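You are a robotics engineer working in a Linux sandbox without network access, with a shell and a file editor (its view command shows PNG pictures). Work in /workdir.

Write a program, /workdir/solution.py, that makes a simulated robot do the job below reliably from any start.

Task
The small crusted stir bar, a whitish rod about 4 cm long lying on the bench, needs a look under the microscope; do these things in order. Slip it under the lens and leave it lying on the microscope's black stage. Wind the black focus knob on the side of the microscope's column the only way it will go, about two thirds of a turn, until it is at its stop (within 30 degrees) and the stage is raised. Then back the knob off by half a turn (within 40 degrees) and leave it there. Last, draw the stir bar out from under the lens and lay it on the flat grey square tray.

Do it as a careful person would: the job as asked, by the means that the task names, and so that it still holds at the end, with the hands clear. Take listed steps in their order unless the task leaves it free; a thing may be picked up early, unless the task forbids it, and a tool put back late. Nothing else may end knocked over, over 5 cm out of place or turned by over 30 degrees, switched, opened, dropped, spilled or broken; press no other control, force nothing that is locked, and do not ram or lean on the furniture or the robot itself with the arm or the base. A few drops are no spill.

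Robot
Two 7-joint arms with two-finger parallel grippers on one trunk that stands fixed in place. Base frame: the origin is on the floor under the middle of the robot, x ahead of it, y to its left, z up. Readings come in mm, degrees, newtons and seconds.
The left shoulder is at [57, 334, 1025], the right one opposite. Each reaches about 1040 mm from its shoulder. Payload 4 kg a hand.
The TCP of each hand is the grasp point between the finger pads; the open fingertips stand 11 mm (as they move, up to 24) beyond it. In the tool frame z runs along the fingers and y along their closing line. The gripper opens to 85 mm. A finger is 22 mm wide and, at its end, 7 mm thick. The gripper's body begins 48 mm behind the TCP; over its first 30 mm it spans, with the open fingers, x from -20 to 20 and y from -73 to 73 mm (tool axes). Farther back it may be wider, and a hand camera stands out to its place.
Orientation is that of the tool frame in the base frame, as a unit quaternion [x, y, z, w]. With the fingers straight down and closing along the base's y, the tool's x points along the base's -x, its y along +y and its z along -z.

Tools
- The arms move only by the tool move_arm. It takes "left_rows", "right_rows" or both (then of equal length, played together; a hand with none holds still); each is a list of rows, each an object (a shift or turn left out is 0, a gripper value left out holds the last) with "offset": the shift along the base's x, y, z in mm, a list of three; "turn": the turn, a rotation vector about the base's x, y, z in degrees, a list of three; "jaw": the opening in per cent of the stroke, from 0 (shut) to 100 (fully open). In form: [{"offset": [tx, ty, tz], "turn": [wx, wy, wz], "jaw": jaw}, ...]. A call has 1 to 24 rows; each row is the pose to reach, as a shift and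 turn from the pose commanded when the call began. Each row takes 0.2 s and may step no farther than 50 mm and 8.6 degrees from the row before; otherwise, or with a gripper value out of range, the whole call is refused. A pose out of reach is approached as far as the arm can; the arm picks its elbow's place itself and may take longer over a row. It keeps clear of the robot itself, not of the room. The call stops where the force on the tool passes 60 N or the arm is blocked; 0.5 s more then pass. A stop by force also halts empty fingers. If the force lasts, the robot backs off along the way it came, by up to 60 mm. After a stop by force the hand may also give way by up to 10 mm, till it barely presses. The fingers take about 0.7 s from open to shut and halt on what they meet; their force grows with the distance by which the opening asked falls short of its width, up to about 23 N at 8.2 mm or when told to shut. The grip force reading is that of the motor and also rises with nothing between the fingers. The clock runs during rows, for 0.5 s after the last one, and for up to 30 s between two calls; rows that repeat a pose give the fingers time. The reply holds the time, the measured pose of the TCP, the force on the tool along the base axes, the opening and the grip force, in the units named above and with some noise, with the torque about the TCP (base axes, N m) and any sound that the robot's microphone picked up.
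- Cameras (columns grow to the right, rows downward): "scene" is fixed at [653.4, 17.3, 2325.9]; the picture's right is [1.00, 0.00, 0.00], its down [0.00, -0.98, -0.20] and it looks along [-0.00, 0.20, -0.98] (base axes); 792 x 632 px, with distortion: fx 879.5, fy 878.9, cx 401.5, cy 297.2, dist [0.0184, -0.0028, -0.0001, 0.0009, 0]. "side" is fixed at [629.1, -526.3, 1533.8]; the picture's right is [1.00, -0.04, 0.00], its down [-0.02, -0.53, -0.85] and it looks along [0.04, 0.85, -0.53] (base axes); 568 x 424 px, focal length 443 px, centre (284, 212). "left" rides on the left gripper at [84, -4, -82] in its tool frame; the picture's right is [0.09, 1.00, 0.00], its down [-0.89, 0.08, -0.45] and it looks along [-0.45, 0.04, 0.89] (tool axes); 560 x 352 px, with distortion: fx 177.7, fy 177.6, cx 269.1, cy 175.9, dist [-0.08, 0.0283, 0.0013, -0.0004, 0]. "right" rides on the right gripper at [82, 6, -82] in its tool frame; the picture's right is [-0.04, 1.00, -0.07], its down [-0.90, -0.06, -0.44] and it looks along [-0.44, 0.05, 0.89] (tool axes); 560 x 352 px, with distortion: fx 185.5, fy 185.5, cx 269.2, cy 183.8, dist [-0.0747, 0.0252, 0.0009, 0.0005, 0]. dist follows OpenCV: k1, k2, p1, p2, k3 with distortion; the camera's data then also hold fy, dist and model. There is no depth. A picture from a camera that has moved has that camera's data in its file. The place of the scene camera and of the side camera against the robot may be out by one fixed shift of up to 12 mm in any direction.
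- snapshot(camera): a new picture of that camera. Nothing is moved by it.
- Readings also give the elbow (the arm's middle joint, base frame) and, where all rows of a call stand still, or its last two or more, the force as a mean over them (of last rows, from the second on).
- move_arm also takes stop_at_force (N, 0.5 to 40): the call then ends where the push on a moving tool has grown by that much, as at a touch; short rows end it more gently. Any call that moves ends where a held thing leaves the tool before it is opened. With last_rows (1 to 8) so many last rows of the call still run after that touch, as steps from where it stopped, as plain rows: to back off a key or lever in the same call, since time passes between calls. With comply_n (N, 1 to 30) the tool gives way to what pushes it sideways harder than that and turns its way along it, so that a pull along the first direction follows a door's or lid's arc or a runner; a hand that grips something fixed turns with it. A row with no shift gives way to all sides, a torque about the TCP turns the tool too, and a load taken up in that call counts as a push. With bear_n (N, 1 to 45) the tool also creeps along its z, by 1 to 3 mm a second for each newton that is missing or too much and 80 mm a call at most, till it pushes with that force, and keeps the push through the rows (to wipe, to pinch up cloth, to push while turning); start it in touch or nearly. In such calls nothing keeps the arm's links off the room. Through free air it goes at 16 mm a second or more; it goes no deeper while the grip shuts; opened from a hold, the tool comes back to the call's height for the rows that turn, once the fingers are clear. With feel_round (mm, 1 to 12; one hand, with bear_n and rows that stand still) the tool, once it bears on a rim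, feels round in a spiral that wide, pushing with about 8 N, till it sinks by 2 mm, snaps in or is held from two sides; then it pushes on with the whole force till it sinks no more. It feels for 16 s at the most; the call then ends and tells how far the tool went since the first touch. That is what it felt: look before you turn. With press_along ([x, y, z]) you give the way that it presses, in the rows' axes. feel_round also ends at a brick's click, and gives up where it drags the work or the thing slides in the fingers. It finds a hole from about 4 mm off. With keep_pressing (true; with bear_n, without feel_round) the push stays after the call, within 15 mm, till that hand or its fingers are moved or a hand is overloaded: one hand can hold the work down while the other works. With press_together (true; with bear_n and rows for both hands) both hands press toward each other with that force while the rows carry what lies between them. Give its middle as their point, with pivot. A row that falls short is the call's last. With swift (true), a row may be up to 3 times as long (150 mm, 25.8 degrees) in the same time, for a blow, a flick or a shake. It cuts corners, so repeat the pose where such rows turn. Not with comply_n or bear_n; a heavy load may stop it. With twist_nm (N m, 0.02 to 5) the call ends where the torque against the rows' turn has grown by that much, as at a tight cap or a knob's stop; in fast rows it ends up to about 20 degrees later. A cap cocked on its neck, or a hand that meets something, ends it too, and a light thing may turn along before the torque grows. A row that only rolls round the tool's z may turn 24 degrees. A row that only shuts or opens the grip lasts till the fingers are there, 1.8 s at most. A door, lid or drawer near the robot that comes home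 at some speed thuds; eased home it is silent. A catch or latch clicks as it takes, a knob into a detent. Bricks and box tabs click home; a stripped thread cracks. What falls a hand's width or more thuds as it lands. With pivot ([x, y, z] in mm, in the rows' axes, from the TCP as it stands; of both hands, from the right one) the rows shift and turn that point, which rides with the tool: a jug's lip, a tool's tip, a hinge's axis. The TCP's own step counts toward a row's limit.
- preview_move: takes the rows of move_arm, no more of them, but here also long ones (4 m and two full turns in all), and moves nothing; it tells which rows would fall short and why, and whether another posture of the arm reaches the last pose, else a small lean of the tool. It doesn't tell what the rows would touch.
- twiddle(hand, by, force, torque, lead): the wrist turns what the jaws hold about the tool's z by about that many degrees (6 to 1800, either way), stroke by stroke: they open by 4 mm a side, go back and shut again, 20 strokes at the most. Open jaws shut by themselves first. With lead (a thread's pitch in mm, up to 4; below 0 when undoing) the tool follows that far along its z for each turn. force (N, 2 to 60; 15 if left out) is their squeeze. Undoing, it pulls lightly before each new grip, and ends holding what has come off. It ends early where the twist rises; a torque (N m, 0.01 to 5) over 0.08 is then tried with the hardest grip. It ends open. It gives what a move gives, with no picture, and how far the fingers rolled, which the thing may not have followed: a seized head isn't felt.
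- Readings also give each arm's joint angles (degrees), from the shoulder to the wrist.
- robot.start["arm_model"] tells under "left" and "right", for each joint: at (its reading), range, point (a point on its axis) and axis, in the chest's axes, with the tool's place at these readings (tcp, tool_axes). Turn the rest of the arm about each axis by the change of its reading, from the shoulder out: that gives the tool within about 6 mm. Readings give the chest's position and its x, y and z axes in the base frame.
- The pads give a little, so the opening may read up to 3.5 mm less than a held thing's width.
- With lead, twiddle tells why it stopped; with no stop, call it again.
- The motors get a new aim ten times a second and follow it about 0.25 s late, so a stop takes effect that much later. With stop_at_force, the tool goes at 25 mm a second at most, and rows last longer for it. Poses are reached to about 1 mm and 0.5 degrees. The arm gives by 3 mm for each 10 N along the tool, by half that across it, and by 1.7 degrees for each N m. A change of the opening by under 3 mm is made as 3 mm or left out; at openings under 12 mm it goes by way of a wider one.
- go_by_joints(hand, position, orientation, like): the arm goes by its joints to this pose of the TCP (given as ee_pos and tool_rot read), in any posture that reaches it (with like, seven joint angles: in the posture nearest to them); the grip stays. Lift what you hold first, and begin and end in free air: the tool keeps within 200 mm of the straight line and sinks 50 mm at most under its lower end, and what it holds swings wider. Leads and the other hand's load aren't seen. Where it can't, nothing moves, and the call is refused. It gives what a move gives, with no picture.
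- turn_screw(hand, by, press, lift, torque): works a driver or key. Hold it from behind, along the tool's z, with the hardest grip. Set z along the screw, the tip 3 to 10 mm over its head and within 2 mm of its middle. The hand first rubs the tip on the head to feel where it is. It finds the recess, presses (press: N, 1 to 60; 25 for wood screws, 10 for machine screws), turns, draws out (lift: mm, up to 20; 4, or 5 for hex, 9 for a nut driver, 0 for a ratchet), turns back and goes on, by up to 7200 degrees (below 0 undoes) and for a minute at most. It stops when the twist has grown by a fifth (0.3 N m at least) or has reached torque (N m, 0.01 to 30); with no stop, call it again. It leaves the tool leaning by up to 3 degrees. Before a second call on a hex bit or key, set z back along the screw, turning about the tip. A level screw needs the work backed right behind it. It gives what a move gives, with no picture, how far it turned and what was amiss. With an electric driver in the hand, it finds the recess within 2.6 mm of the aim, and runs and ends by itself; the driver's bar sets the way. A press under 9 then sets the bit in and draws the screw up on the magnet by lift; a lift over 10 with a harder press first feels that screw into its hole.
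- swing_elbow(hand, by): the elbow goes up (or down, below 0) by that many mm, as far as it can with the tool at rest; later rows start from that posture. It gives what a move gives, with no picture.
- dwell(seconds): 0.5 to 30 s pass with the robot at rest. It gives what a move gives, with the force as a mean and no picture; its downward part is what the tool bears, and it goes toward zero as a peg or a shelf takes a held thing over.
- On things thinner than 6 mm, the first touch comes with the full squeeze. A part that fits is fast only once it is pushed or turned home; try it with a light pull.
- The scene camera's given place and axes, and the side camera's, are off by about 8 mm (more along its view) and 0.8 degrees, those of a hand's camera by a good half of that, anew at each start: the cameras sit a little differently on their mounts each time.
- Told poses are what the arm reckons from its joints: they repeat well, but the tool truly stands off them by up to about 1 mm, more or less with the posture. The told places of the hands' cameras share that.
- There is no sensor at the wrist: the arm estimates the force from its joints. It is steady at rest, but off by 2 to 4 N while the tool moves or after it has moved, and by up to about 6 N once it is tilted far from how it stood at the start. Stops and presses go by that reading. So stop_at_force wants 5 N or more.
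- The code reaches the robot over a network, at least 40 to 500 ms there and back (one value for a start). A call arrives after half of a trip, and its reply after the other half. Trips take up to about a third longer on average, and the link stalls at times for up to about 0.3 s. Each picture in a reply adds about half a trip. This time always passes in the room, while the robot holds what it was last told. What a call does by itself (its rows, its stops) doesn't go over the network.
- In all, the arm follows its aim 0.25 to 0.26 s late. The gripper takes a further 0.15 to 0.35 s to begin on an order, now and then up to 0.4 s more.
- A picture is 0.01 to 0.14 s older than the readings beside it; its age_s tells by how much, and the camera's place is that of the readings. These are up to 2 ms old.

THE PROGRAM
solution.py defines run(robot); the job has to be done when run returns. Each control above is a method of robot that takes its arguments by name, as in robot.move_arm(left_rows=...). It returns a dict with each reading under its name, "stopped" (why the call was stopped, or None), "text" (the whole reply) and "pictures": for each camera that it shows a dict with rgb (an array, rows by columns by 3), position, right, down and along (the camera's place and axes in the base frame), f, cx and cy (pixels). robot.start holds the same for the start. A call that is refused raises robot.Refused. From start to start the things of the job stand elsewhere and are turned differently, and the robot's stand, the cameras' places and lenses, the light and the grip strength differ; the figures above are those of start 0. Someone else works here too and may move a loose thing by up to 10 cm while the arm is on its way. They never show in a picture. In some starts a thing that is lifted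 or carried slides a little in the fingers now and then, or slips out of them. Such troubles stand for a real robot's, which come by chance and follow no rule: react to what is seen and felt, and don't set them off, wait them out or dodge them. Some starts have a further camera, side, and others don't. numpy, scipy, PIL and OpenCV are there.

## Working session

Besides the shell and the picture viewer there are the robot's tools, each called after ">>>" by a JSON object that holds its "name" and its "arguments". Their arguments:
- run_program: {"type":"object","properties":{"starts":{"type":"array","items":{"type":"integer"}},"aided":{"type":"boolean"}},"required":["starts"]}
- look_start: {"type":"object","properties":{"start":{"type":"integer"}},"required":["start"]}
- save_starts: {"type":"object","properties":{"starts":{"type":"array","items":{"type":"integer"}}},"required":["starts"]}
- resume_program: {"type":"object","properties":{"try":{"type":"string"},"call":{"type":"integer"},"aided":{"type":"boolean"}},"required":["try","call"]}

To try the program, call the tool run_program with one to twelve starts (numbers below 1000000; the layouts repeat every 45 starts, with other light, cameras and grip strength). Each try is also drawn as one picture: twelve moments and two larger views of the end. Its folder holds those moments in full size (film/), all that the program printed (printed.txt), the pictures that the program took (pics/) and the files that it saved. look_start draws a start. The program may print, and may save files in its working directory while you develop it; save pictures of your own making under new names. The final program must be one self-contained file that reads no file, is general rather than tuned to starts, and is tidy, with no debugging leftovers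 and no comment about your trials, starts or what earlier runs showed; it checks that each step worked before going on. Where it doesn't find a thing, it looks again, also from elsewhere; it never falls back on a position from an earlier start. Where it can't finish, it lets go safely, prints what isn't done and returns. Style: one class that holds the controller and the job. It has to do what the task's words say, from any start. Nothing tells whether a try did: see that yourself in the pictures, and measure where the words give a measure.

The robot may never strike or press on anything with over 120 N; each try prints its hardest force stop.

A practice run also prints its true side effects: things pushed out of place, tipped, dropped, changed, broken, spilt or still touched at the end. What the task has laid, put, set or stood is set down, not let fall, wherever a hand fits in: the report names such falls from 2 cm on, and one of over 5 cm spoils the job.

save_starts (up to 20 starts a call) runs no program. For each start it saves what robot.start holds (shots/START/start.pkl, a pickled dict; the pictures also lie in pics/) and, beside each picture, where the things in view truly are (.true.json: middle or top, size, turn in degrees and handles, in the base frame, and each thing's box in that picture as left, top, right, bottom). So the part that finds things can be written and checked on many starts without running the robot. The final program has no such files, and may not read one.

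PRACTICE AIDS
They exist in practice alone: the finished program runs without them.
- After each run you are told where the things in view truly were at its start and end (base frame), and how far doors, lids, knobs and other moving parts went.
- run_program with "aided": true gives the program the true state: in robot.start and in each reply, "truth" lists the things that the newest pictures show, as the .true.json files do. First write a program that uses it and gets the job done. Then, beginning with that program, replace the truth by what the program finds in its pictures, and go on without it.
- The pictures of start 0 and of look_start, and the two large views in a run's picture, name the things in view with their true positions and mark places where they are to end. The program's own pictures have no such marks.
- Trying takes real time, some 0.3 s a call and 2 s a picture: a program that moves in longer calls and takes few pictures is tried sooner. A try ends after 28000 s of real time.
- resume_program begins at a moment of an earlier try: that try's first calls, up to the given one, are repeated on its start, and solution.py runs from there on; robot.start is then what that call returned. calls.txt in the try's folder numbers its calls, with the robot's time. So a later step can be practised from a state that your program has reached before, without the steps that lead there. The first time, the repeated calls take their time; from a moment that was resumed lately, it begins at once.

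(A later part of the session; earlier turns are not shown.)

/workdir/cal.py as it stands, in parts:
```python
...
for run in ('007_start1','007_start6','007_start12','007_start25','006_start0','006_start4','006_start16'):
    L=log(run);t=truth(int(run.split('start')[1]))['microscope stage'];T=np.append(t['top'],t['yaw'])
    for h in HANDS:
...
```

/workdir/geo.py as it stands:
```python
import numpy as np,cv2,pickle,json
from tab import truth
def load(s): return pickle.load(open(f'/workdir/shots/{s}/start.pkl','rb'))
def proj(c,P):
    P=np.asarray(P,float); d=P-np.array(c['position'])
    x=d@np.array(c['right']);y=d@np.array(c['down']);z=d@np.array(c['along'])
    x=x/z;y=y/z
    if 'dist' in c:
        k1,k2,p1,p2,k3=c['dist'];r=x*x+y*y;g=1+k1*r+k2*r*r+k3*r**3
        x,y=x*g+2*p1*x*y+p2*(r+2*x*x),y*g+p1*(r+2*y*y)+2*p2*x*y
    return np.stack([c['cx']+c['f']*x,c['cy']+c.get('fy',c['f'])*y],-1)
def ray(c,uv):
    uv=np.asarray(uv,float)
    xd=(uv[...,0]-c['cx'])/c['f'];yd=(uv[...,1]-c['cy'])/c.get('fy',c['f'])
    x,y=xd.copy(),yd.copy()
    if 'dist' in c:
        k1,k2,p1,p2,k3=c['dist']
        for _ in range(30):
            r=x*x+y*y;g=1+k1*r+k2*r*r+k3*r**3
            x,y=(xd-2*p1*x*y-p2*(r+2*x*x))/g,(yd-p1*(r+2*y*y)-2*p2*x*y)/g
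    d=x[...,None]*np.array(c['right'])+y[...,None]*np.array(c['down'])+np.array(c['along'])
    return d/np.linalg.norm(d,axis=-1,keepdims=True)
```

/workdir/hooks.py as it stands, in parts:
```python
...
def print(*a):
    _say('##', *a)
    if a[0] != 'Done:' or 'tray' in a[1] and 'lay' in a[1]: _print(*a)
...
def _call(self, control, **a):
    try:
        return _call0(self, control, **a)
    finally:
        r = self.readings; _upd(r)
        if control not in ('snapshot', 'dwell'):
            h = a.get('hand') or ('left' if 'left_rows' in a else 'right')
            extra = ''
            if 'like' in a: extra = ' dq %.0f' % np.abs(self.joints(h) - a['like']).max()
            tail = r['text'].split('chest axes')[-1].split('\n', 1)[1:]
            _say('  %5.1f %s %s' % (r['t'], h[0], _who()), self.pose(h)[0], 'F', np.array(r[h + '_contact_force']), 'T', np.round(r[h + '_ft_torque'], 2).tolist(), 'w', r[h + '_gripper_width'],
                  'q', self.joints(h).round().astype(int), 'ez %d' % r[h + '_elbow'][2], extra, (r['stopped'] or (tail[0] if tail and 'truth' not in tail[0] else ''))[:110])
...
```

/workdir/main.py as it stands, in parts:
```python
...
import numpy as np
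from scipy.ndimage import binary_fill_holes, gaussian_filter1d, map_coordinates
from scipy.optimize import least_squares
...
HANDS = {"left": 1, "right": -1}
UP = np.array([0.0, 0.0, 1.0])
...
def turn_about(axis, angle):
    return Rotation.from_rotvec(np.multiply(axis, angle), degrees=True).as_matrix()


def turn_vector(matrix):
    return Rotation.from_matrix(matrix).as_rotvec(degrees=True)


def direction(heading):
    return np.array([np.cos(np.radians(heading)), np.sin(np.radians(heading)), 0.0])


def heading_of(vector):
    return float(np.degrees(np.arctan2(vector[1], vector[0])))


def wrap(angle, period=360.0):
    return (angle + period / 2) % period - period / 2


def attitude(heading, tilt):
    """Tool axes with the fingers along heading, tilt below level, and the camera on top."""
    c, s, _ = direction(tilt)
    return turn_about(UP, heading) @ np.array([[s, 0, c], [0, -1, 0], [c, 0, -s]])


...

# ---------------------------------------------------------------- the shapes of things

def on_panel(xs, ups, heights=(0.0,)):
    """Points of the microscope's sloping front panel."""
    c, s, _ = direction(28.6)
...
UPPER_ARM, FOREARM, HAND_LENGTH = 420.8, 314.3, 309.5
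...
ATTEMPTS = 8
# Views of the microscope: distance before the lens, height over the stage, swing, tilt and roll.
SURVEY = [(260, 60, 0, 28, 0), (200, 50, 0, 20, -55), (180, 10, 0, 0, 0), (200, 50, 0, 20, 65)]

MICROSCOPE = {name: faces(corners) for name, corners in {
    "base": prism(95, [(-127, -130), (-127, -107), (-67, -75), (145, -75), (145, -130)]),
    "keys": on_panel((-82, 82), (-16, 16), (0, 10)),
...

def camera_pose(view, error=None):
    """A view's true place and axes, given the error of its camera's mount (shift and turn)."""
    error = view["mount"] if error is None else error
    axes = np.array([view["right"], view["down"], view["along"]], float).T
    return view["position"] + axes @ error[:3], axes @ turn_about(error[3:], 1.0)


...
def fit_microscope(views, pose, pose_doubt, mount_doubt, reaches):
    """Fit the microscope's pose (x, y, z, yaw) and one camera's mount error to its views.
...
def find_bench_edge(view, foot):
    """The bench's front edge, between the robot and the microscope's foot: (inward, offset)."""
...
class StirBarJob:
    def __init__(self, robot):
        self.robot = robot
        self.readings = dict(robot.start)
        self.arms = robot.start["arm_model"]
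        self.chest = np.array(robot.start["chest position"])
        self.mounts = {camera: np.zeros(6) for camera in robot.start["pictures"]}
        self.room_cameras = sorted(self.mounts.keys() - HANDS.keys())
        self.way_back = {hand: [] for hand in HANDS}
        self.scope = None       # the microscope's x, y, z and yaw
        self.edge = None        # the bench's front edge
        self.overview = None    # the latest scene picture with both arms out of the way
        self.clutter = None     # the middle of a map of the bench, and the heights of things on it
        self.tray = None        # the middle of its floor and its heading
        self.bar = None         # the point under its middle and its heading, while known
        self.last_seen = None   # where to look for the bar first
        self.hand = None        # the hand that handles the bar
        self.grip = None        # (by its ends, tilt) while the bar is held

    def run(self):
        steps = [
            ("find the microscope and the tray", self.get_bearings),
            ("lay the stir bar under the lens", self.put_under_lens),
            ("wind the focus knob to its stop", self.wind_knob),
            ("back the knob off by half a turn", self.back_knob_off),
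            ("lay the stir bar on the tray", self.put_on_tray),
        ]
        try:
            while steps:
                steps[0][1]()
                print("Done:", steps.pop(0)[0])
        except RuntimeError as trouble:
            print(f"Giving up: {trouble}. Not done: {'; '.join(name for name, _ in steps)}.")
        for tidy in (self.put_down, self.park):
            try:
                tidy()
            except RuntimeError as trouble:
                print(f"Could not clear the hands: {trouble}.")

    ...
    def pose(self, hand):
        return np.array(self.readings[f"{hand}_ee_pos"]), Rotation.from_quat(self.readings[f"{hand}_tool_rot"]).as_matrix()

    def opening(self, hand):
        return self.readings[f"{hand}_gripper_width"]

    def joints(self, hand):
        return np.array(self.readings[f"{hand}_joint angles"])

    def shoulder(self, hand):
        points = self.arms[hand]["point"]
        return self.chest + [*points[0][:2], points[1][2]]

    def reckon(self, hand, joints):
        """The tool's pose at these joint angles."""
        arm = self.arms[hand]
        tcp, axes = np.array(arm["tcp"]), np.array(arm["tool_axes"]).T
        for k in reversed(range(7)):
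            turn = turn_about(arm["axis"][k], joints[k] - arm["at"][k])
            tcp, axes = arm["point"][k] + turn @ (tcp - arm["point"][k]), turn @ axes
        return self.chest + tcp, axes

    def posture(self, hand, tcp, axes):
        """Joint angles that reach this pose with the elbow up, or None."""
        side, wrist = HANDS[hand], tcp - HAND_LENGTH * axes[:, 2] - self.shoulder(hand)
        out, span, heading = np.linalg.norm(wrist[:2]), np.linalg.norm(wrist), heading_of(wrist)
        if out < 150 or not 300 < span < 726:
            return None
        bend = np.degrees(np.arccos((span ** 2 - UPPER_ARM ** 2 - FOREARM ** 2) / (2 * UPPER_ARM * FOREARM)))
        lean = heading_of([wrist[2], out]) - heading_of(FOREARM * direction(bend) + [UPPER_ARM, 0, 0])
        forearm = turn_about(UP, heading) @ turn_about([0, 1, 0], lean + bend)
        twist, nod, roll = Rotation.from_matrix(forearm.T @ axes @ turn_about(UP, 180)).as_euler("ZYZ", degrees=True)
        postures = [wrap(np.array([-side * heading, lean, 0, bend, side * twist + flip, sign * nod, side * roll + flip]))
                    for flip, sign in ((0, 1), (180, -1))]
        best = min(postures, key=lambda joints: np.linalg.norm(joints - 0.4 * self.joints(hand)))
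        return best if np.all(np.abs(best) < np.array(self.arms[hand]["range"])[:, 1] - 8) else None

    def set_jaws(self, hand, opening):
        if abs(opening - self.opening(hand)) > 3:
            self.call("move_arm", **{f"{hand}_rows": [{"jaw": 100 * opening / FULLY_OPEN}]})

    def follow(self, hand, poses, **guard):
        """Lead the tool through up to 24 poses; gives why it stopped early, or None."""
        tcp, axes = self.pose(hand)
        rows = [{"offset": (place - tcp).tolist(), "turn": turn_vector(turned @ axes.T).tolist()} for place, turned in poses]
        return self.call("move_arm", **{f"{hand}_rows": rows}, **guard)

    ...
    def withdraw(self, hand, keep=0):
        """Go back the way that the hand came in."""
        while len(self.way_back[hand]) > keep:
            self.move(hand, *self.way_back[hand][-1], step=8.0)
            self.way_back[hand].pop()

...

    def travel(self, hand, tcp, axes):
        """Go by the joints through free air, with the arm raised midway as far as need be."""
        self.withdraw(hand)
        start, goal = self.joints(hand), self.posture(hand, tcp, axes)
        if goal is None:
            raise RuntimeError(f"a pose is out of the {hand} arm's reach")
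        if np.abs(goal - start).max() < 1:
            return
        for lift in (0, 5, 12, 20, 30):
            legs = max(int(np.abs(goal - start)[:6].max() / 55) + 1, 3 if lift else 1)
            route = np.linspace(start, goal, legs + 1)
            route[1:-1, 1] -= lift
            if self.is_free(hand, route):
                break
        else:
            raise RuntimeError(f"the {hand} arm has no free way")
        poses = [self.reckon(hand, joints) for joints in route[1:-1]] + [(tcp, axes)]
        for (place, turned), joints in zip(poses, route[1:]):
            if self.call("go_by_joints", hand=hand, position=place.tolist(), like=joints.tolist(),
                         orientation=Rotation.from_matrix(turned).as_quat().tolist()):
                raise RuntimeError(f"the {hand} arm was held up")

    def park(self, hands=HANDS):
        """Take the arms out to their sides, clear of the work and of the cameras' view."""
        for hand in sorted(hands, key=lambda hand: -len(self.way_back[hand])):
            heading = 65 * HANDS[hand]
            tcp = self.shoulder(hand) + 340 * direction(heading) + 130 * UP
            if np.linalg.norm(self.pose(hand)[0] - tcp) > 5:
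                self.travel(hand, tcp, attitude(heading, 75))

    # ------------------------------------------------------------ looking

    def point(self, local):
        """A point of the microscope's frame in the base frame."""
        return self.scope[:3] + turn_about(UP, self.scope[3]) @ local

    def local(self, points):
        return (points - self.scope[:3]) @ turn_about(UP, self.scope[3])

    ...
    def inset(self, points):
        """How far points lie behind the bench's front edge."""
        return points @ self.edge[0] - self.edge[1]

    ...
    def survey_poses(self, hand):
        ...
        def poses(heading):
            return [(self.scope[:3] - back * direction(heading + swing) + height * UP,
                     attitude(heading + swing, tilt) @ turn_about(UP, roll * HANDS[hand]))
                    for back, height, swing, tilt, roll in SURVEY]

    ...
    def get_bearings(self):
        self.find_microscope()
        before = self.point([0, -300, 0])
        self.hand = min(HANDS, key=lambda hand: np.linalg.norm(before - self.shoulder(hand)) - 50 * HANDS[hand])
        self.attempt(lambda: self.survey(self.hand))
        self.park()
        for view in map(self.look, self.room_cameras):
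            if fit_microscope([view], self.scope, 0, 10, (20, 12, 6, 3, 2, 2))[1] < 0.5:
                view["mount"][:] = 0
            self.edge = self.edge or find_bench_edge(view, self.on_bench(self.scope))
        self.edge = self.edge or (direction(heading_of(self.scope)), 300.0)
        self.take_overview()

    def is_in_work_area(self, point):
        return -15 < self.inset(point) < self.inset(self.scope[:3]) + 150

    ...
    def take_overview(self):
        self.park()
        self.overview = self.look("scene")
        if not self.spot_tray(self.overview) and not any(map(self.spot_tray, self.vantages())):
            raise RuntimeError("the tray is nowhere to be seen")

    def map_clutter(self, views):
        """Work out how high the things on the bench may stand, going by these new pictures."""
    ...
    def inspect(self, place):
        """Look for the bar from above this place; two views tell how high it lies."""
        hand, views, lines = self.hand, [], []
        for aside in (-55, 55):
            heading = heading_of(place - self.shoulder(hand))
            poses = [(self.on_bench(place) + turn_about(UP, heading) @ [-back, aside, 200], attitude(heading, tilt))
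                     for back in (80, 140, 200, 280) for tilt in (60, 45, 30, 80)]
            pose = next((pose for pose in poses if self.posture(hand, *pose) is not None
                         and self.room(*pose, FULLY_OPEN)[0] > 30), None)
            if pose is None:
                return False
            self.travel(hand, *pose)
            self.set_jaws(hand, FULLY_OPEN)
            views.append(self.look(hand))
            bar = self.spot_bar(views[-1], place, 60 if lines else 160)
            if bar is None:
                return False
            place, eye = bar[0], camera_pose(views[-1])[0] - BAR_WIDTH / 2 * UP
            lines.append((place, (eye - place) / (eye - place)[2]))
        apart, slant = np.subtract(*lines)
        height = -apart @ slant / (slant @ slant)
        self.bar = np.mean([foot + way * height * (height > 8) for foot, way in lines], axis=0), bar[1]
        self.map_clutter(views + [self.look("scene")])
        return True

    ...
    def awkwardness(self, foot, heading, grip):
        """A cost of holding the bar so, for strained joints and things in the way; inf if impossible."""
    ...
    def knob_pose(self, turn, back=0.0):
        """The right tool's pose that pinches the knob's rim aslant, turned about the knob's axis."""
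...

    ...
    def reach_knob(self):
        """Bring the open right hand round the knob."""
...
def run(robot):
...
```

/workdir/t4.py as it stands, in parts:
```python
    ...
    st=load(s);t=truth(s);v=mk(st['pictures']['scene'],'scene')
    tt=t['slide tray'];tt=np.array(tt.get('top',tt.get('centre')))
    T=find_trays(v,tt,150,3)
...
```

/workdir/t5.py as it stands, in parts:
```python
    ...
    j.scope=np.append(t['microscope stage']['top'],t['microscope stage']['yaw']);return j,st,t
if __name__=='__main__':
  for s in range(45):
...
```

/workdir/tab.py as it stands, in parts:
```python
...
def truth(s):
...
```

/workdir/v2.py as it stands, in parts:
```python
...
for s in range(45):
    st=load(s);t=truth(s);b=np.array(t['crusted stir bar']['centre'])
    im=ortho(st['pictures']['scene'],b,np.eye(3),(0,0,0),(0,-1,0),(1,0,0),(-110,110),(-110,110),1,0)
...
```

View /workdir/my/v.png

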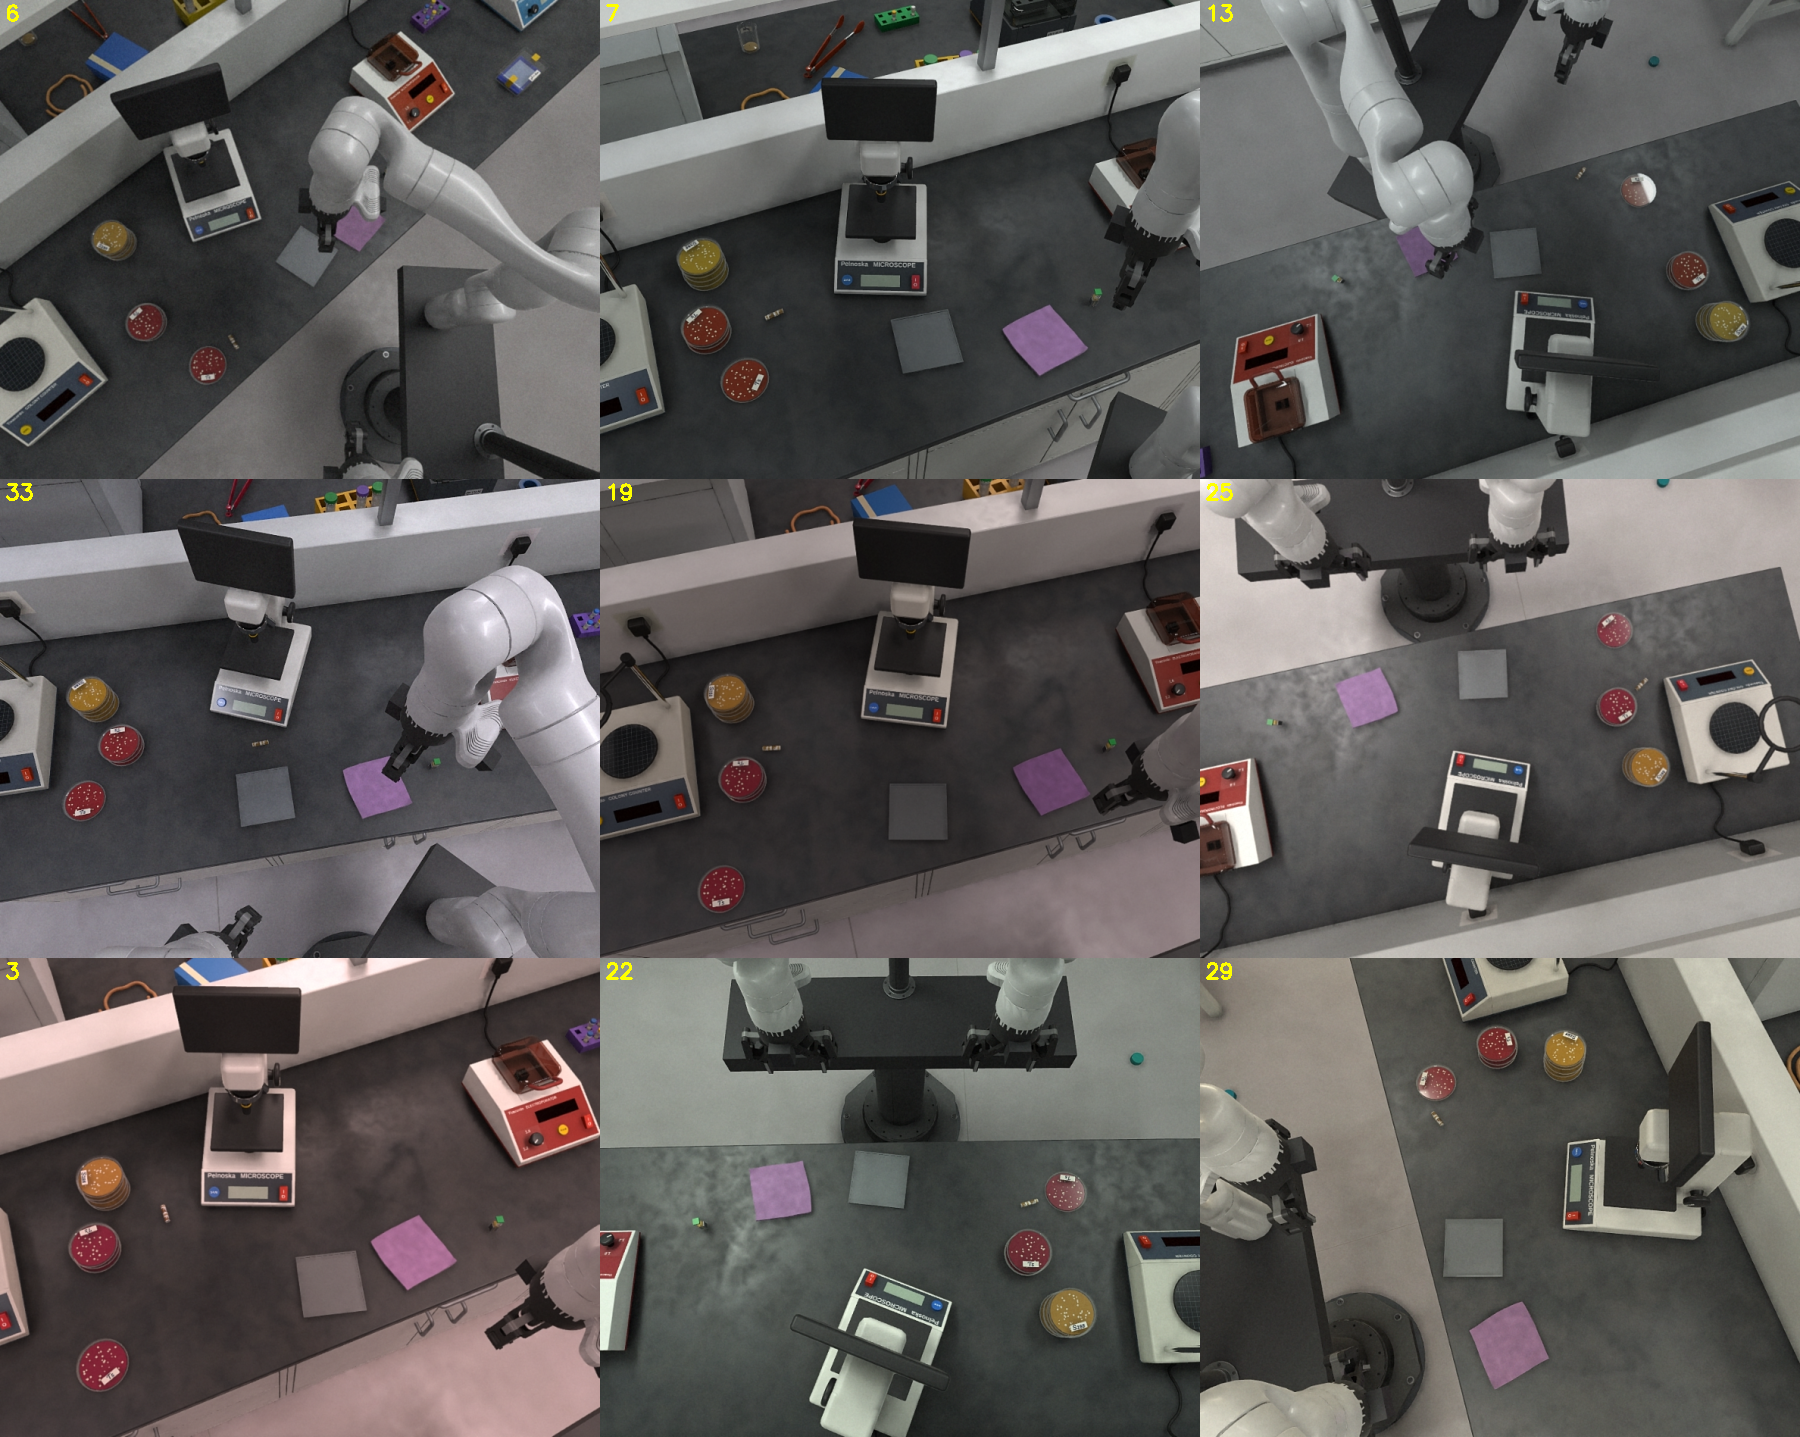

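```bash
cd /workdir && cp main.py v2.py && python3 - <<'EOF'
s = open('main.py').read()
def rep(a, b):
    global s
    assert s.count(a) == 1, (s.count(a), a)
    s = s.replace(a, b)
def between(a, b, new):
    global s
    i = s.index(a); j = s.index(b, i)
    s = s[:i] + new + s[j:]

rep("from scipy.ndimage import binary_fill_holes, gaussian_filter1d, map_coordinates", "from scipy.ndimage import gaussian_filter1d, map_coordinates")
rep('''

# ---------------------------------------------------------------- the shapes of things
''', '''

def routes(start, goal):
    """Ways between two postures in short legs: direct, then with the arm raised or swung aside."""
    detours = [[start + share * (goal - start) + [swing, -lift, 0, 0, 0, 0, 0] for share in shares]
               for lift in (0, 5, 12, 20, 30) for swing in (0, -15, 15, -30, 30) if lift or swing
               for shares in ((0.33, 0.67), (0, 1))]
    for detour in [[]] + detours:
        legs = [np.linspace(a, b, int(np.abs(b - a)[:6].max() / 55) + 2)[1:]
                for a, b in itertools.pairwise([start, *detour, goal])]
        yield np.vstack([start] + legs)


# ---------------------------------------------------------------- the shapes of things
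''')
between("# Views of the microscope: distance", "\nMICROSCOPE =", '''# Views of the microscope: distance before the lens, height over the stage, tilt and roll.
SURVEY = [(260, 60, 28, 0), (200, 50, 20, 60), (180, 10, 0, 0), (200, 50, 20, -60)]
''')
rep('''            return [(self.scope[:3] - back * direction(heading + swing) + height * UP,
                     attitude(heading + swing, tilt) @ turn_about(UP, roll * HANDS[hand]))
                    for back, height, swing, tilt, roll in SURVEY]''', '''            return [(self.scope[:3] - back * direction(heading) + height * UP,
                     attitude(heading, tilt) @ turn_about(UP, roll * HANDS[hand]))
                    for back, height, tilt, roll in SURVEY]''')
between("    def travel(self", "    # ------------------------------------------------------------ looking", '''    def go(self, hand, tcp, axes):
        """Go by the joints through free air."""
        start, goal = self.joints(hand), self.posture(hand, tcp, axes)
        if goal is None:
            raise RuntimeError(f"a pose is out of the {hand} arm's reach")
        route = next((route for route in routes(start, goal) if self.is_free(hand, route)), None)
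        if route is None:
            raise RuntimeError(f"the {hand} arm has no free way")
        poses = [self.reckon(hand, joints) for joints in route[1:-1]] + [(tcp, axes)]
        for (place, turned), joints in zip(poses, route[1:]):
            if not self.is_at(hand, place, turned) and self.call(
                    "go_by_joints", hand=hand, position=place.tolist(), like=joints.tolist(),
                    orientation=Rotation.from_matrix(turned).as_quat().tolist()):
                raise RuntimeError(f"the {hand} arm was held up")

    def is_at(self, hand, tcp, axes):
        place, turned = self.pose(hand)
        return np.linalg.norm(place - tcp) < 3 and np.linalg.norm(turn_vector(turned @ axes.T)) < 2

    def drawn_in(self, hand, toward=None):
        """The pose of an arm that is drawn in: out to its side, or facing toward a pose of the tool."""
        heading = 65 * HANDS[hand] if toward is None else heading_of(self.wrist(hand, *toward))
        return self.shoulder(hand) + 340 * direction(heading) + 130 * UP, attitude(heading, 75)

    def travel(self, hand, tcp, axes):
        """Take the tool to a pose in free air; a parked arm swings round before it reaches out."""
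        self.withdraw(hand)
        if self.is_at(hand, *self.drawn_in(hand)):
            self.go(hand, *self.drawn_in(hand, (tcp, axes)))
        self.go(hand, tcp, axes)

    def park(self, hands=HANDS):
        """Draw the arms in and swing them out to their sides, clear of the work and of the cameras' view."""
        for hand in sorted(hands, key=lambda hand: -len(self.way_back[hand])):
            if not self.is_at(hand, *self.drawn_in(hand)):
                self.withdraw(hand)
                self.go(hand, *self.drawn_in(hand, self.pose(hand)))
                self.go(hand, *self.drawn_in(hand))

''')
rep('''    def reckon(self''', '''    def wrist(self, hand, tcp, axes):
        """Where the wrist is at this pose, seen from the shoulder."""
        return tcp - HAND_LENGTH * axes[:, 2] - self.shoulder(hand)

    def reckon(self''')
rep("side, wrist = HANDS[hand], tcp - HAND_LENGTH * axes[:, 2] - self.shoulder(hand)", "side, wrist = HANDS[hand], self.wrist(hand, tcp, axes)")
open('main.py', 'w').write(s)
EOF
cat > mock.py <<'EOF'
"""Kinematic stand-in for the robot: checks the planning alone."""
import sys, types, time, pickle, main
from main import *
from geo import load, truth
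np.set_printoptions(precision=0, suppress=True, linewidth=200)
class Fake:
    class Refused(Exception): pass
    def __init__(s, st): s.start = st
class Mock(StirBarJob):
    def __init__(self, s, jitter=None):
        st, t = load(s), truth(s)
        super().__init__(Fake(st))
        self.T = np.append(t['microscope stage']['top'], t['microscope stage']['yaw'])
        b = t['crusted stir bar']; self.B = np.array([*b['centre'][:2], self.T[2] - 130]), b['yaw']
        k = t['slide tray']; self.R = np.array([*k['centre'][:2], self.T[2] - 126]), k['yaw']
        self.views = {c: StirBarJob.look(self, c) for c in self.room_cameras}
        for v in self.views.values(): fit_microscope([v], self.T, 0, 10, (20, 12, 6, 3))
        self.E = find_bench_edge(self.views['scene'], self.T[:3] - 130 * UP)
        self.notes, self.path, self.qmax, self.flips, self.calls, self.width = [], [], np.zeros(7), 0, 0, 0
        if jitter: jitter(self)
    def put(self, h, tcp, axes, q):
        self.readings[h + '_ee_pos'] = tcp; self.readings[h + '_tool_rot'] = Rotation.from_matrix(axes).as_quat(); self.readings[h + '_joint angles'] = q
        if self.scope is not None: self.qmax = np.maximum(self.qmax, np.abs(q))
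    def call(self, control, **a):
        if control == 'go_by_joints':
            self.calls += 1
            h = a['hand']; q0, q = self.joints(h), np.array(a['like']); p0 = self.pose(h)[0]; p1 = np.array(a['position'])
            P = np.array([self.reckon(h, x)[0] for x in np.linspace(q0, q, 12)])
            d = p1 - p0; u = ((P - p0) @ d / (d @ d + 1e-9)).clip(0, 1); off = np.linalg.norm(P - p0 - u[:, None] * d, axis=1).max(); sink = min(p0[2], p1[2]) - P[:, 2].min()
            if off > 170 or sink > 40: self.notes.append(f'LEG off {off:.0f} sink {sink:.0f}')
            self.path.append((h, P, self.grip is not None))
            if self.grip and self.inset(P).min() < -10: self.notes.append('overfloor %d' % self.inset(P).min())
            self.put(h, p1, Rotation.from_quat(a['orientation']).as_matrix(), q)
        if control == 'move_arm':
            h = 'left' if 'left_rows' in a else 'right'; r = a[h + '_rows'][-1]
            if 'jaw' in r: self.readings[h + '_gripper_width'] = max(r['jaw'] * .85, self.width)
            if 'offset' in r:
                p, A = self.pose(h); p = p + r['offset']; A = turn_about(r['turn'], 1) @ A
                q = self.posture(h, p, A); q0 = self.joints(h)
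                if q is None: self.notes.append('row unreachable'); q = q0
                alt = q.copy(); alt[[4, 6]] += 180; alt[5] *= -1
                q = min((q0 + wrap(x - q0) for x in (q, alt)), key=lambda x: np.linalg.norm(x - q0))
                self.put(h, p, A, q)
    def go(self, h, tcp, axes):
        q0 = self.joints(h); n = self.calls; self.tests = 0; super().go(h, tcp, axes); q = self.joints(h)
        if abs(q[4] - q0[4]) > 120: self.flips += 1
        if self.tests > 1: self.notes.append('det%d' % self.tests)
    def is_free(self, *a): self.tests += 1; return super().is_free(*a)
    def look(self, c): return self.views.get(c)
    def spot_microscope(self, v): self.scope = self.T; return True
    def spot_tray(self, v): self.tray = self.R; return True
    def spot_bar(self, v, near, half): return self.B if np.linalg.norm(near - self.B[0]) < half else None
    def map_clutter(self, views): super().map_clutter(list(self.views.values()))
    def touch_down(self, floor): pass
    def choose_grip(self, f):
        o = super().choose_grip(f); self.width = 38 if o[1][0] else 8
        self.notes.append('%s%d(%.0f)' % ('E' if o[1][0] else 'S', o[1][1], self.awkwardness(self.bar[0], *o))); return o
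    def lay(self, foot, heading):
        self.notes.append('lay%s(%.0f)' % (self.local(foot)[:2].round().astype(int).tolist(), self.awkwardness(foot, heading, self.grip))); self.B = foot, heading + 90 * self.grip[0]; return super().lay(foot, heading)
    def stroke(self, angle):
        for t in self.sweep: self.follow('right', [self.knob_pose(t, self.slant)] if 'slant' in self.knob_pose.__code__.co_varnames else [self.knob_pose(t)])
        raise StopIteration
    def wind_knob(self):
        self.reach_knob(); self.notes.append(f'knob {self.slant} {self.sweep} q{self.joints("right")[4:]}')
        try: self.stroke(0)
        except StopIteration: pass
    def back_knob_off(self): pass
def trial(s, jitter=None):
    j = Mock(s, jitter); keep = dict(vars(main)); eye = [0]
    main.fit_microscope = lambda *a: (j.T, 1.0)
    main.find_bench_edge = lambda *a: j.E
    main.find_bars = lambda *a: [(1.1, j.B[0] + 4 * UP, j.B[1])]
    main.camera_pose = lambda v, e=None: keep['camera_pose'](v, e) if v else (j.pose(j.hand)[0], None)
    main.print = lambda *a: a[0] != 'Done:' and j.notes.append('!!' + ' '.join(a)[:70])
    try: j.run()
    finally: vars(main).update(keep)
    return j
def one(s):
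    t0 = time.process_time(); j = trial(s)
    pickle.dump((j.path, j.T, j.E), open(f'my/path{s}.pkl', 'wb'))
    return f'{s} {j.hand[0]} n{j.calls} f{j.flips} {j.qmax[4:]} ' + ' '.join(j.notes) + ' %.0fs' % (time.process_time() - t0)
if __name__ == '__main__':
    from multiprocessing import Pool
    cv2.setNumThreads(1)
    for r in Pool().imap(one, [int(a) for a in sys.argv[1:]] or range(45)): print(r[:260])
EOF
nproc; export OMP_NUM_THREADS=1 OPENBLAS_NUM_THREADS=1; time python3 mock.py 6 19 25 4
```

```text
2
6 r n57 f1 [116.  89. 152.] det41 S28(0) lay[0, 0](0) det27 knob 16 [-16, 28] q[-112.   72.   49.] S28(1) det25 lay[179, -257](1) 5s
19 l n61 f0 [115.  82. 112.] S28(0) det10 det11 lay[0, 0](0) det22 knob 16 [-16, 28] q[-108.   52.   24.] S28(0) lay[57, -317](0) 3s
25 l n65 f0 [114.  89. 111.] S89(0) lay[-386, -384](0) S28(0) det10 lay[0, 0](47) det22 knob 19 [-16, 24] q[-106.   48.   20.] S28(42) det17 lay[55, -324](0) 4smultiprocessing.pool.RemoteTraceback: 
"""
Traceback (most recent call last):
  File "/workdir/mock.py", line 79, in one
    t0 = time.process_time(); j = trial(s)
                                  ~~~~~^^^
  File "/workdir/mock.py", line 69, in trial
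    j = Mock(s, jitter); keep = dict(vars(main)); eye = [0]
  File "/workdir/mock.py", line 15, in __init__
    k = t['slide tray']; self.R = np.array([*k['centre'][:2], self.T[2] - 126]), k['yaw']
                                             ~^^^^^^^^^^
KeyError: 'centre'
"""

The above exception was the direct cause of the following exception:

Traceback (most recent call last):
  File "/workdir/mock.py", line 85, in <module>
    for r in Pool().imap(one, [int(a) for a in sys.argv[1:]] or range(45)): print(r[:260])
             ~~~~~~~~~~~^^^^^^^^^^^^^^^^^^^^^^^^^^^^^^^^^^^^^^^^^^^^^^^^^^
KeyError: 'centre'

real	0m8.463s
user	0m13.078s
sys	0m0.237s
```

```bash
cd /workdir && cat > ed.py <<'EOF'
s = open('/workdir/main.py').read()
def rep(a, b):
    global s
    assert s.count(a) == 1, (s.count(a), a)
    s = s.replace(a, b)
def between(a, b, new):
    global s
    assert s.count(a) == 1, (s.count(a), a)
    i = s.index(a); j = s.index(b, i + len(a))
    s = s[:i] + new + s[j:]
def save(): open('/workdir/main.py', 'w').write(s)
EOF
python3 - <<'EOF'
from ed import *
between("def routes(start", "\n\n# ------", '''def routes(start, goal):
    """Ways between two postures in short legs: direct, then with the arm raised or swung aside."""
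    shifts = [[swing, -lift, 0, 0, 0, 0, 0] for swing in (0, -12, 12, -25, 25) for lift in (0, 4, 8, 14, 22, 32)]
    detours = [[start + share * (goal - start) + shift for share in shares]
               for shift in sorted(shifts[1:], key=np.linalg.norm) for shares in ((0.33, 0.67), (0, 1))]
    for detour in [[]] + detours:
        legs = [np.linspace(a, b, int(np.abs(b - a)[:6].max() / 55) + 2)[1:]
                for a, b in itertools.pairwise([start, *detour, goal])]
        yield np.vstack([start] + legs)
''')
rep("best = min(postures, key=lambda joints: np.linalg.norm(joints - 0.4 * self.joints(hand)))", "best = min(postures, key=lambda joints: np.linalg.norm((joints - 0.4 * self.joints(hand))[4:] * [1, 0.5, 1.2]))")
save()
EOF
sed -i "s/\*k\['centre'\]\[:2\]/*(k.get('centre') or k['top'])[:2]/" mock.py
export OMP_NUM_THREADS=1 OPENBLAS_NUM_THREADS=1; time python3 mock.py 2>&1 | cut -c1-230
```

```text
0 l n54 f1 [ 83.  79. 170.] S28(1) det4 lay[0, 0](1) knob 40 [-16, 12] q[  40.  -25. -126.] S28(1) det4 lay[94, -299](0) 2s
1 l n58 f0 [106.  88. 118.] S89(0) lay[-151, -221](0) S28(0) det2 lay[0, 0](0) det38 knob 16 [-16, 28] q[-100.   59.   15.] S28(0) lay[86, -319](0) 4s
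2 l n55 f0 [120.  89. 115.] S28(2) det2 lay[0, 0](11) det16 knob 16 [-16, 28] q[-101.   55.   15.] S28(12) lay[122, -237](0) 2s
3 l n54 f0 [121.  77. 117.] S28(0) lay[0, 0](0) det16 knob 16 [-16, 28] q[-108.   51.   23.] S28(0) lay[167, -282](0) 2s
4 l n52 f0 [113.  77. 171.] S28(0) lay[0, 0](0) knob 40 [-12, 12] q[  43.  -23. -131.] S28(0) lay[95, -287](0) 2s
5 l n55 f0 [122.  78. 118.] S28(0) lay[0, 0](0) det16 knob 16 [-16, 28] q[-116.   53.   35.] S28(0) lay[126, -240](0) 2s
6 r n50 f1 [116.  89. 108.] S28(1) lay[0, 0](0) det57 knob 16 [-16, 28] q[-112.   72.   49.] S28(0) lay[179, -257](1) 3s
7 r n52 f0 [124.  93. 113.] S60(0) lay[-178, -180](0) S28(0) det2 lay[0, 0](0) det57 knob 16 [-16, 28] q[-121.   72.   59.] S28(0) lay[94, -224](0) 5s
multiprocessing.pool.RemoteTraceback: 
"""
Traceback (most recent call last):
  File "/workdir/mock.py", line 79, in one
    t0 = time.process_time(); j = trial(s)
                                  ~~~~~^^^
  File "/workdir/mock.py", line 75, in trial
    try: j.run()
         ~~~~~^^
  File "/workdir/main.py", line 500, in run
    steps[0][1]()
    ~~~~~~~~~~~^^
  File "/workdir/main.py", line 1020, in put_under_lens
    self.attempt(advance)
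    ~~~~~~~~~~~~^^^^^^^^^
  File "/workdir/main.py", line 514, in attempt
    if advance():
       ~~~~~~~^^
  File "/workdir/main.py", line 1013, in advance
    if self.fetch(True, is_there) and self.grip[1] == LOW_TILT:
       ~~~~~~~~~~^^^^^^^^^^^^^^^^
  File "/workdir/main.py", line 1003, in fetch
    self.find_bar()
    ~~~~~~~~~~~~~^^
  File "/workdir/main.py", line 869, in find_bar
    if self.inspect_stage() if self.is_on_stage(place) else self.inspect(place):
       ~~~~~~~~~~~~~~~~~~^^
  File "/workdir/main.py", line 844, in inspect_stage
    heading = self.choose_heading(self.scope[:3], (False, LOW_TILT))
  File "/workdir/main.py", line 907, in choose_heading
    cost, heading = min((self.awkwardness(foot, heading, grip) + (wrap(heading - straight) / 60) ** 2
                    ~~~^^^^^^^^^^^^^^^^^^^^^^^^^^^^^^^^^^^^^^^^^^^^^^^^^^^^^^^^^^^^^^^^^^^^^^^^^^^^^^
  File "/workdir/main.py", line 907, in <genexpr>
    cost, heading = min((self.awkwardness(foot, heading, grip) + (wrap(heading - straight) / 60) ** 2
                         ~~~~~~~~~~~~~~~~^^^^^^^^^^^^^^^^^^^^^
  File "/workdir/main.py", line 898, in awkwardness
    middle, heights = self.clutter
    ^^^^^^^^^^^^^^^
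TypeError: cannot unpack non-iterable NoneType object
"""

The above exception was the direct cause of the following exception:

Traceback (most recent call last):
  File "/workdir/mock.py", line 85, in <module>
    for r in Pool().imap(one, [int(a) for a in sys.argv[1:]] or range(45)): print(r[:260])
             ~~~~~~~~~~~^^^^^^^^^^^^^^^^^^^^^^^^^^^^^^^^^^^^^^^^^^^^^^^^^^
TypeError: cannot unpack non-iterable NoneType object
real	0m13.824s
user	0m26.651s
sys	0m0.335s
```

```bash
cd /workdir && python3 - <<'EOF'
from ed import *
between("    def drawn_in(self", "    # ------------------------------------------------------------ looking", '''    def drawn_in(self, hand, heading):
        return self.shoulder(hand) + 340 * direction(heading) + 130 * UP, attitude(heading, 75)

    def travel(self, hand, tcp, axes):
        """Take the tool to a pose in free air; for a wide swing an empty hand is drawn in."""
        self.withdraw(hand)
        headings = [heading_of(self.wrist(hand, *pose)) for pose in (self.pose(hand), (tcp, axes))]
        if self.grip is None and np.ptp(headings) > 40:
            for heading in headings:
                self.go(hand, *self.drawn_in(hand, heading))
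        self.go(hand, tcp, axes)

    def park(self, hands=HANDS):
        """Take the arms out to their sides, clear of the work and of the cameras' view."""
        for hand in sorted(hands, key=lambda hand: -len(self.way_back[hand])):
            self.travel(hand, *self.drawn_in(hand, 65 * HANDS[hand]))

''')
rep('''            raise RuntimeError("the tray is nowhere to be seen")
''', '''            raise RuntimeError("the tray is nowhere to be seen")
        self.map_clutter([self.overview])
''')
rep('''        self.take_overview()
        self.bar = None
        self.map_clutter([self.overview])
''', '''        self.bar = None
        self.take_overview()
''')
rep('''(direction(heading_of(self.scope)), 300.0)
        self.take_overview()
''', '''(direction(heading_of(self.scope)), 300.0)
''')
rep('"find the microscope and the tray"', '"find the microscope"')
rep("for back in (80, 140, 200, 280) for tilt in (60, 45, 30, 80)]", "for back in (80, 140, 30, 200, 280) for tilt in (60, 45, 30, 80)]")
save()
EOF
export OMP_NUM_THREADS=1 OPENBLAS_NUM_THREADS=1; time python3 mock.py 2>&1 | cut -c1-230
```

```text
0 l n53 f1 [ 83.  79. 170.] S28(1) det4 lay[0, 0](1) knob 40 [-16, 12] q[  40.  -25. -126.] S28(1) det4 lay[94, -299](0) 3s
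1 l n61 f0 [106.  88. 118.] S89(0) lay[-151, -221](0) S28(0) det2 lay[0, 0](0) knob 16 [-16, 28] q[-100.   59.   15.] S28(0) lay[86, -319](0) 4s
2 l n59 f0 [120.  89. 115.] S28(2) det2 lay[0, 0](11) knob 16 [-16, 28] q[-101.   55.   15.] S28(12) lay[122, -237](0) 2s
3 l n57 f0 [121.  77. 117.] S28(0) lay[0, 0](0) knob 16 [-16, 28] q[-108.   51.   23.] S28(0) lay[167, -282](0) 2s
4 l n51 f0 [113.  77. 171.] S28(0) lay[0, 0](0) knob 40 [-12, 12] q[  43.  -23. -131.] S28(0) lay[95, -287](0) 2s
5 l n60 f0 [122.  78. 118.] S28(0) lay[0, 0](0) knob 16 [-16, 28] q[-116.   53.   35.] S28(0) lay[126, -240](0) 3s
6 r n51 f1 [116.  89. 108.] S28(1) lay[0, 0](0) knob 16 [-16, 28] q[-112.   72.   49.] S28(0) lay[179, -257](1) 2s
7 r n53 f0 [124.  93. 113.] S60(0) lay[-178, -180](0) S28(0) det2 lay[0, 0](0) knob 16 [-16, 28] q[-121.   72.   59.] S28(0) lay[94, -224](0) 4s
8 l n69 f0 [111.  86. 111.] S75(0) overfloor -273 overfloor -66 lay[219, -85](0) S28(0) det2 lay[0, 0](0) knob 16 [-16, 24] q[-103.   49.   17.] S28(0) overfloor -94 lay[120, -224](0) 3s
9 l n56 f0 [ 93.  80. 183.] S28(0) lay[0, 0](0) knob 34 [-16, 16] q[  54.  -30. -140.] S28(0) lay[158, -333](0) 2s
10 l n60 f0 [110.  77. 114.] S75(0) lay[-8, -174](0) S28(0) det2 lay[0, 0](0) knob 16 [-16, 28] q[-102.   49.   14.] S28(0) lay[117, -203](0) 4s
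11 l n59 f1 [139.  84. 105.] S75(0) lay[-94, -161](0) S28(0) det2 lay[0, 0](0) det4 knob 31 [-16, 20] q[-123.   31.   35.] S28(0) lay[150, -330](0) 4s
12 l n55 f2 [148.  77. 146.] S28(0) lay[0, 0](0) det4 knob 25 [-16, 20] q[-114.   36.   27.] S28(0) lay[155, -324](0) 2s
13 r n57 f1 [118.  92. 109.] S28(0) det8 lay[0, 0](0) knob 16 [-16, 28] q[-115.   74.   57.] S28(0) lay[101, -223](0) 3s
14 l n53 f1 [139.  77. 126.] S28(1) lay[0, 0](0) det4 knob 31 [-16, 16] q[-120.   30.   34.] S28(0) lay[81, -300](0) 2s
15 l n66 f0 [119.  78. 114.] S60(0) lay[5, -176](0) S28(0) det2 lay[0, 0](0) knob 16 [-16, 28] q[-112.   47.   26.] S28(0) lay[123, -237](0) 4s
16 l n63 f0 [119.  89. 111.] S89(0) lay[-159, -240](0) S28(0) det2 lay[0, 0](0) knob 16 [-16, 28] q[-112.   50.   28.] S28(0) lay[131, -239](0) 4s
17 l n63 f3 [136.  80. 133.] S28(1) lay[0, 0](0) knob 25 [-16, 20] q[-110.   42.   25.] S28(0) lay[100, -204](0) 2s
18 l n64 f0 [114.  79. 108.] S60(0) lay[-154, -205](0) S28(0) det2 lay[0, 0](0) knob 16 [-16, 28] q[-107.   52.   22.] S28(0) lay[160, -321](0) 4s
19 l n64 f0 [115.  82. 112.] S28(1) det2 det4 lay[0, 0](0) knob 16 [-16, 28] q[-108.   52.   24.] S28(0) lay[57, -317](0) 3s
20 l n63 f0 [114.  88. 111.] S89(0) lay[-201, -257](0) S28(0) det2 lay[0, 0](0) knob 16 [-16, 28] q[-107.   49.   20.] S28(0) lay[55, -310](0) 4s
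21 l n61 f1 [133.  80. 103.] S28(0) lay[0, 0](0) det4 knob 31 [-16, 20] q[-118.   34.   32.] S28(0) lay[151, -309](0) 3s
22 l n65 f1 [109.  77. 117.] S75(0) lay[-404, -303](0) S28(0) det2 det4 lay[0, 0](31) knob 16 [-16, 28] q[-102.   59.   19.] S28(31) det4 lay[141, -316](0) 4s
23 l n66 f0 [118.  78. 110.] S75(0) lay[-87, -190](0) S28(0) det2 lay[0, 0](0) knob 16 [-16, 28] q[-111.   51.   27.] S28(0) lay[157, -312](0) 4s
24 l n62 f1 [119.  82. 115.] S28(1) lay[0, 0](0) knob 16 [-16, 28] q[-112.   47.   26.] S28(0) lay[151, -318](0) 3s
25 l n63 f1 [123.  90. 111.] S28(2) lay[0, 0](47) knob 19 [-16, 24] q[-106.   48.   20.] S28(43) lay[55, -324](0) 3s
26 l n60 f0 [148.  89. 145.] S60(0) det2 lay[-134, -270](0) S28(0) det2 lay[0, 0](0) knob 16 [-16, 24] q[-101.   52.   15.] S28(0) lay[167, -260](0) 3s
27 l n59 f0 [108.  77. 114.] S75(0) lay[-27, -252](0) S28(0) det2 lay[0, 0](0) knob 19 [-16, 24] q[-101.   54.   15.] S28(0) lay[115, -256](0) 4s
28 l n64 f1 [118.  79. 111.] S28(0) lay[0, 0](0) knob 16 [-16, 28] q[-111.   50.   26.] S28(0) lay[156, -332](0) 3s
29 l n63 f0 [118.  84. 113.] S75(0) lay[-182, -249](0) S28(0) det2 lay[0, 0](0) knob 16 [-16, 28] q[-111.   48.   25.] S28(0) lay[148, -303](0) 4s
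30 l n62 f0 [111.  91. 110.] S75(1) lay[-144, -214](0) S28(0) det2 lay[0, 0](0) knob 16 [-16, 28] q[-104.   50.   17.] S28(0) lay[54, -316](0) 4s
31 l n64 f1 [110.  77. 111.] S28(0) det2 lay[0, 0](47) knob 19 [-16, 24] q[-102.   49.   15.] S28(47) det3 lay[161, -354](0) 3s
32 l n69 f0 [122.  79. 108.] S28(0) lay[0, 0](41) knob 16 [-16, 28] q[-116.   53.   34.] S28(40) det13 lay[77, -302](0) 3s
33 r n56 f0 [124.  88. 107.] S89(0) lay[-47, -182](0) S28(0) det2 lay[0, 0](0) knob 16 [-16, 28] q[-122.   71.   58.] S28(0) lay[90, -293](0) 3s
34 l n60 f0 [112.  77. 113.] S28(0) lay[0, 0](0) knob 16 [-16, 28] q[-106.   57.   23.] S28(0) lay[165, -266](0) 2s
35 l n61 f0 [121.  87. 118.] S28(2) det2 lay[0, 0](0) knob 16 [-16, 28] q[-105.   54.   21.] S28(0) lay[80, -306](0) 2s
36 l n61 f0 [110.  82. 113.] S75(0) lay[-206, -244](0) S28(0) det2 lay[0, 0](34) knob 16 [-16, 28] q[-102.   50.   15.] S28(34) lay[97, -214](0) 4s
37 l n65 f1 [118.  83. 112.] S28(1) det5 lay[0, 0](0) knob 19 [-16, 24] q[-104.   46.   18.] S28(0) lay[148, -322](0) 3s
38 l n67 f0 [117.  78. 109.] S75(0) lay[27, -173](0) S28(0) det2 lay[0, 0](0) knob 16 [-16, 28] q[-110.   51.   27.] S28(0) lay[96, -297](0) 4s
39 l n61 f0 [116.  79. 114.] S28(0) lay[0, 0](0) knob 19 [-16, 24] q[-105.   45.   19.] S28(0) lay[104, -199](0) 2s
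40 l n63 f0 [119.  77. 113.] S75(0) lay[21, -199](0) S28(0) det2 lay[0, 0](0) knob 16 [-16, 28] q[-114.   56.   34.] S28(0) lay[165, -270](0) 4s
41 l n52 f0 [ 97.  77. 190.] S28(0) lay[0, 0](0) knob 37 [-12, 16] q[  50.  -23. -139.] S28(0) lay[54, -310](0) 2s
42 l n63 f1 [136.  77. 108.] S28(1) det5 lay[0, 0](0) det4 knob 28 [-16, 20] q[-120.   33.   33.] S28(0) lay[158, -332](0) 3s
43 l n59 f0 [115.  77. 112.] S28(0) lay[0, 0](0) knob 19 [-16, 24] q[-107.   47.   22.] S28(0) lay[112, -196](0) 2s
44 l n60 f2 [132.  77. 119.] S28(1) det2 lay[0, 0](9) knob 37 [-16, 16] q[-119.   36.   34.] S28(13) lay[104, -227](0) 2s
real	1m9.360s
user	2m13.117s
sys	0m2.303s
```

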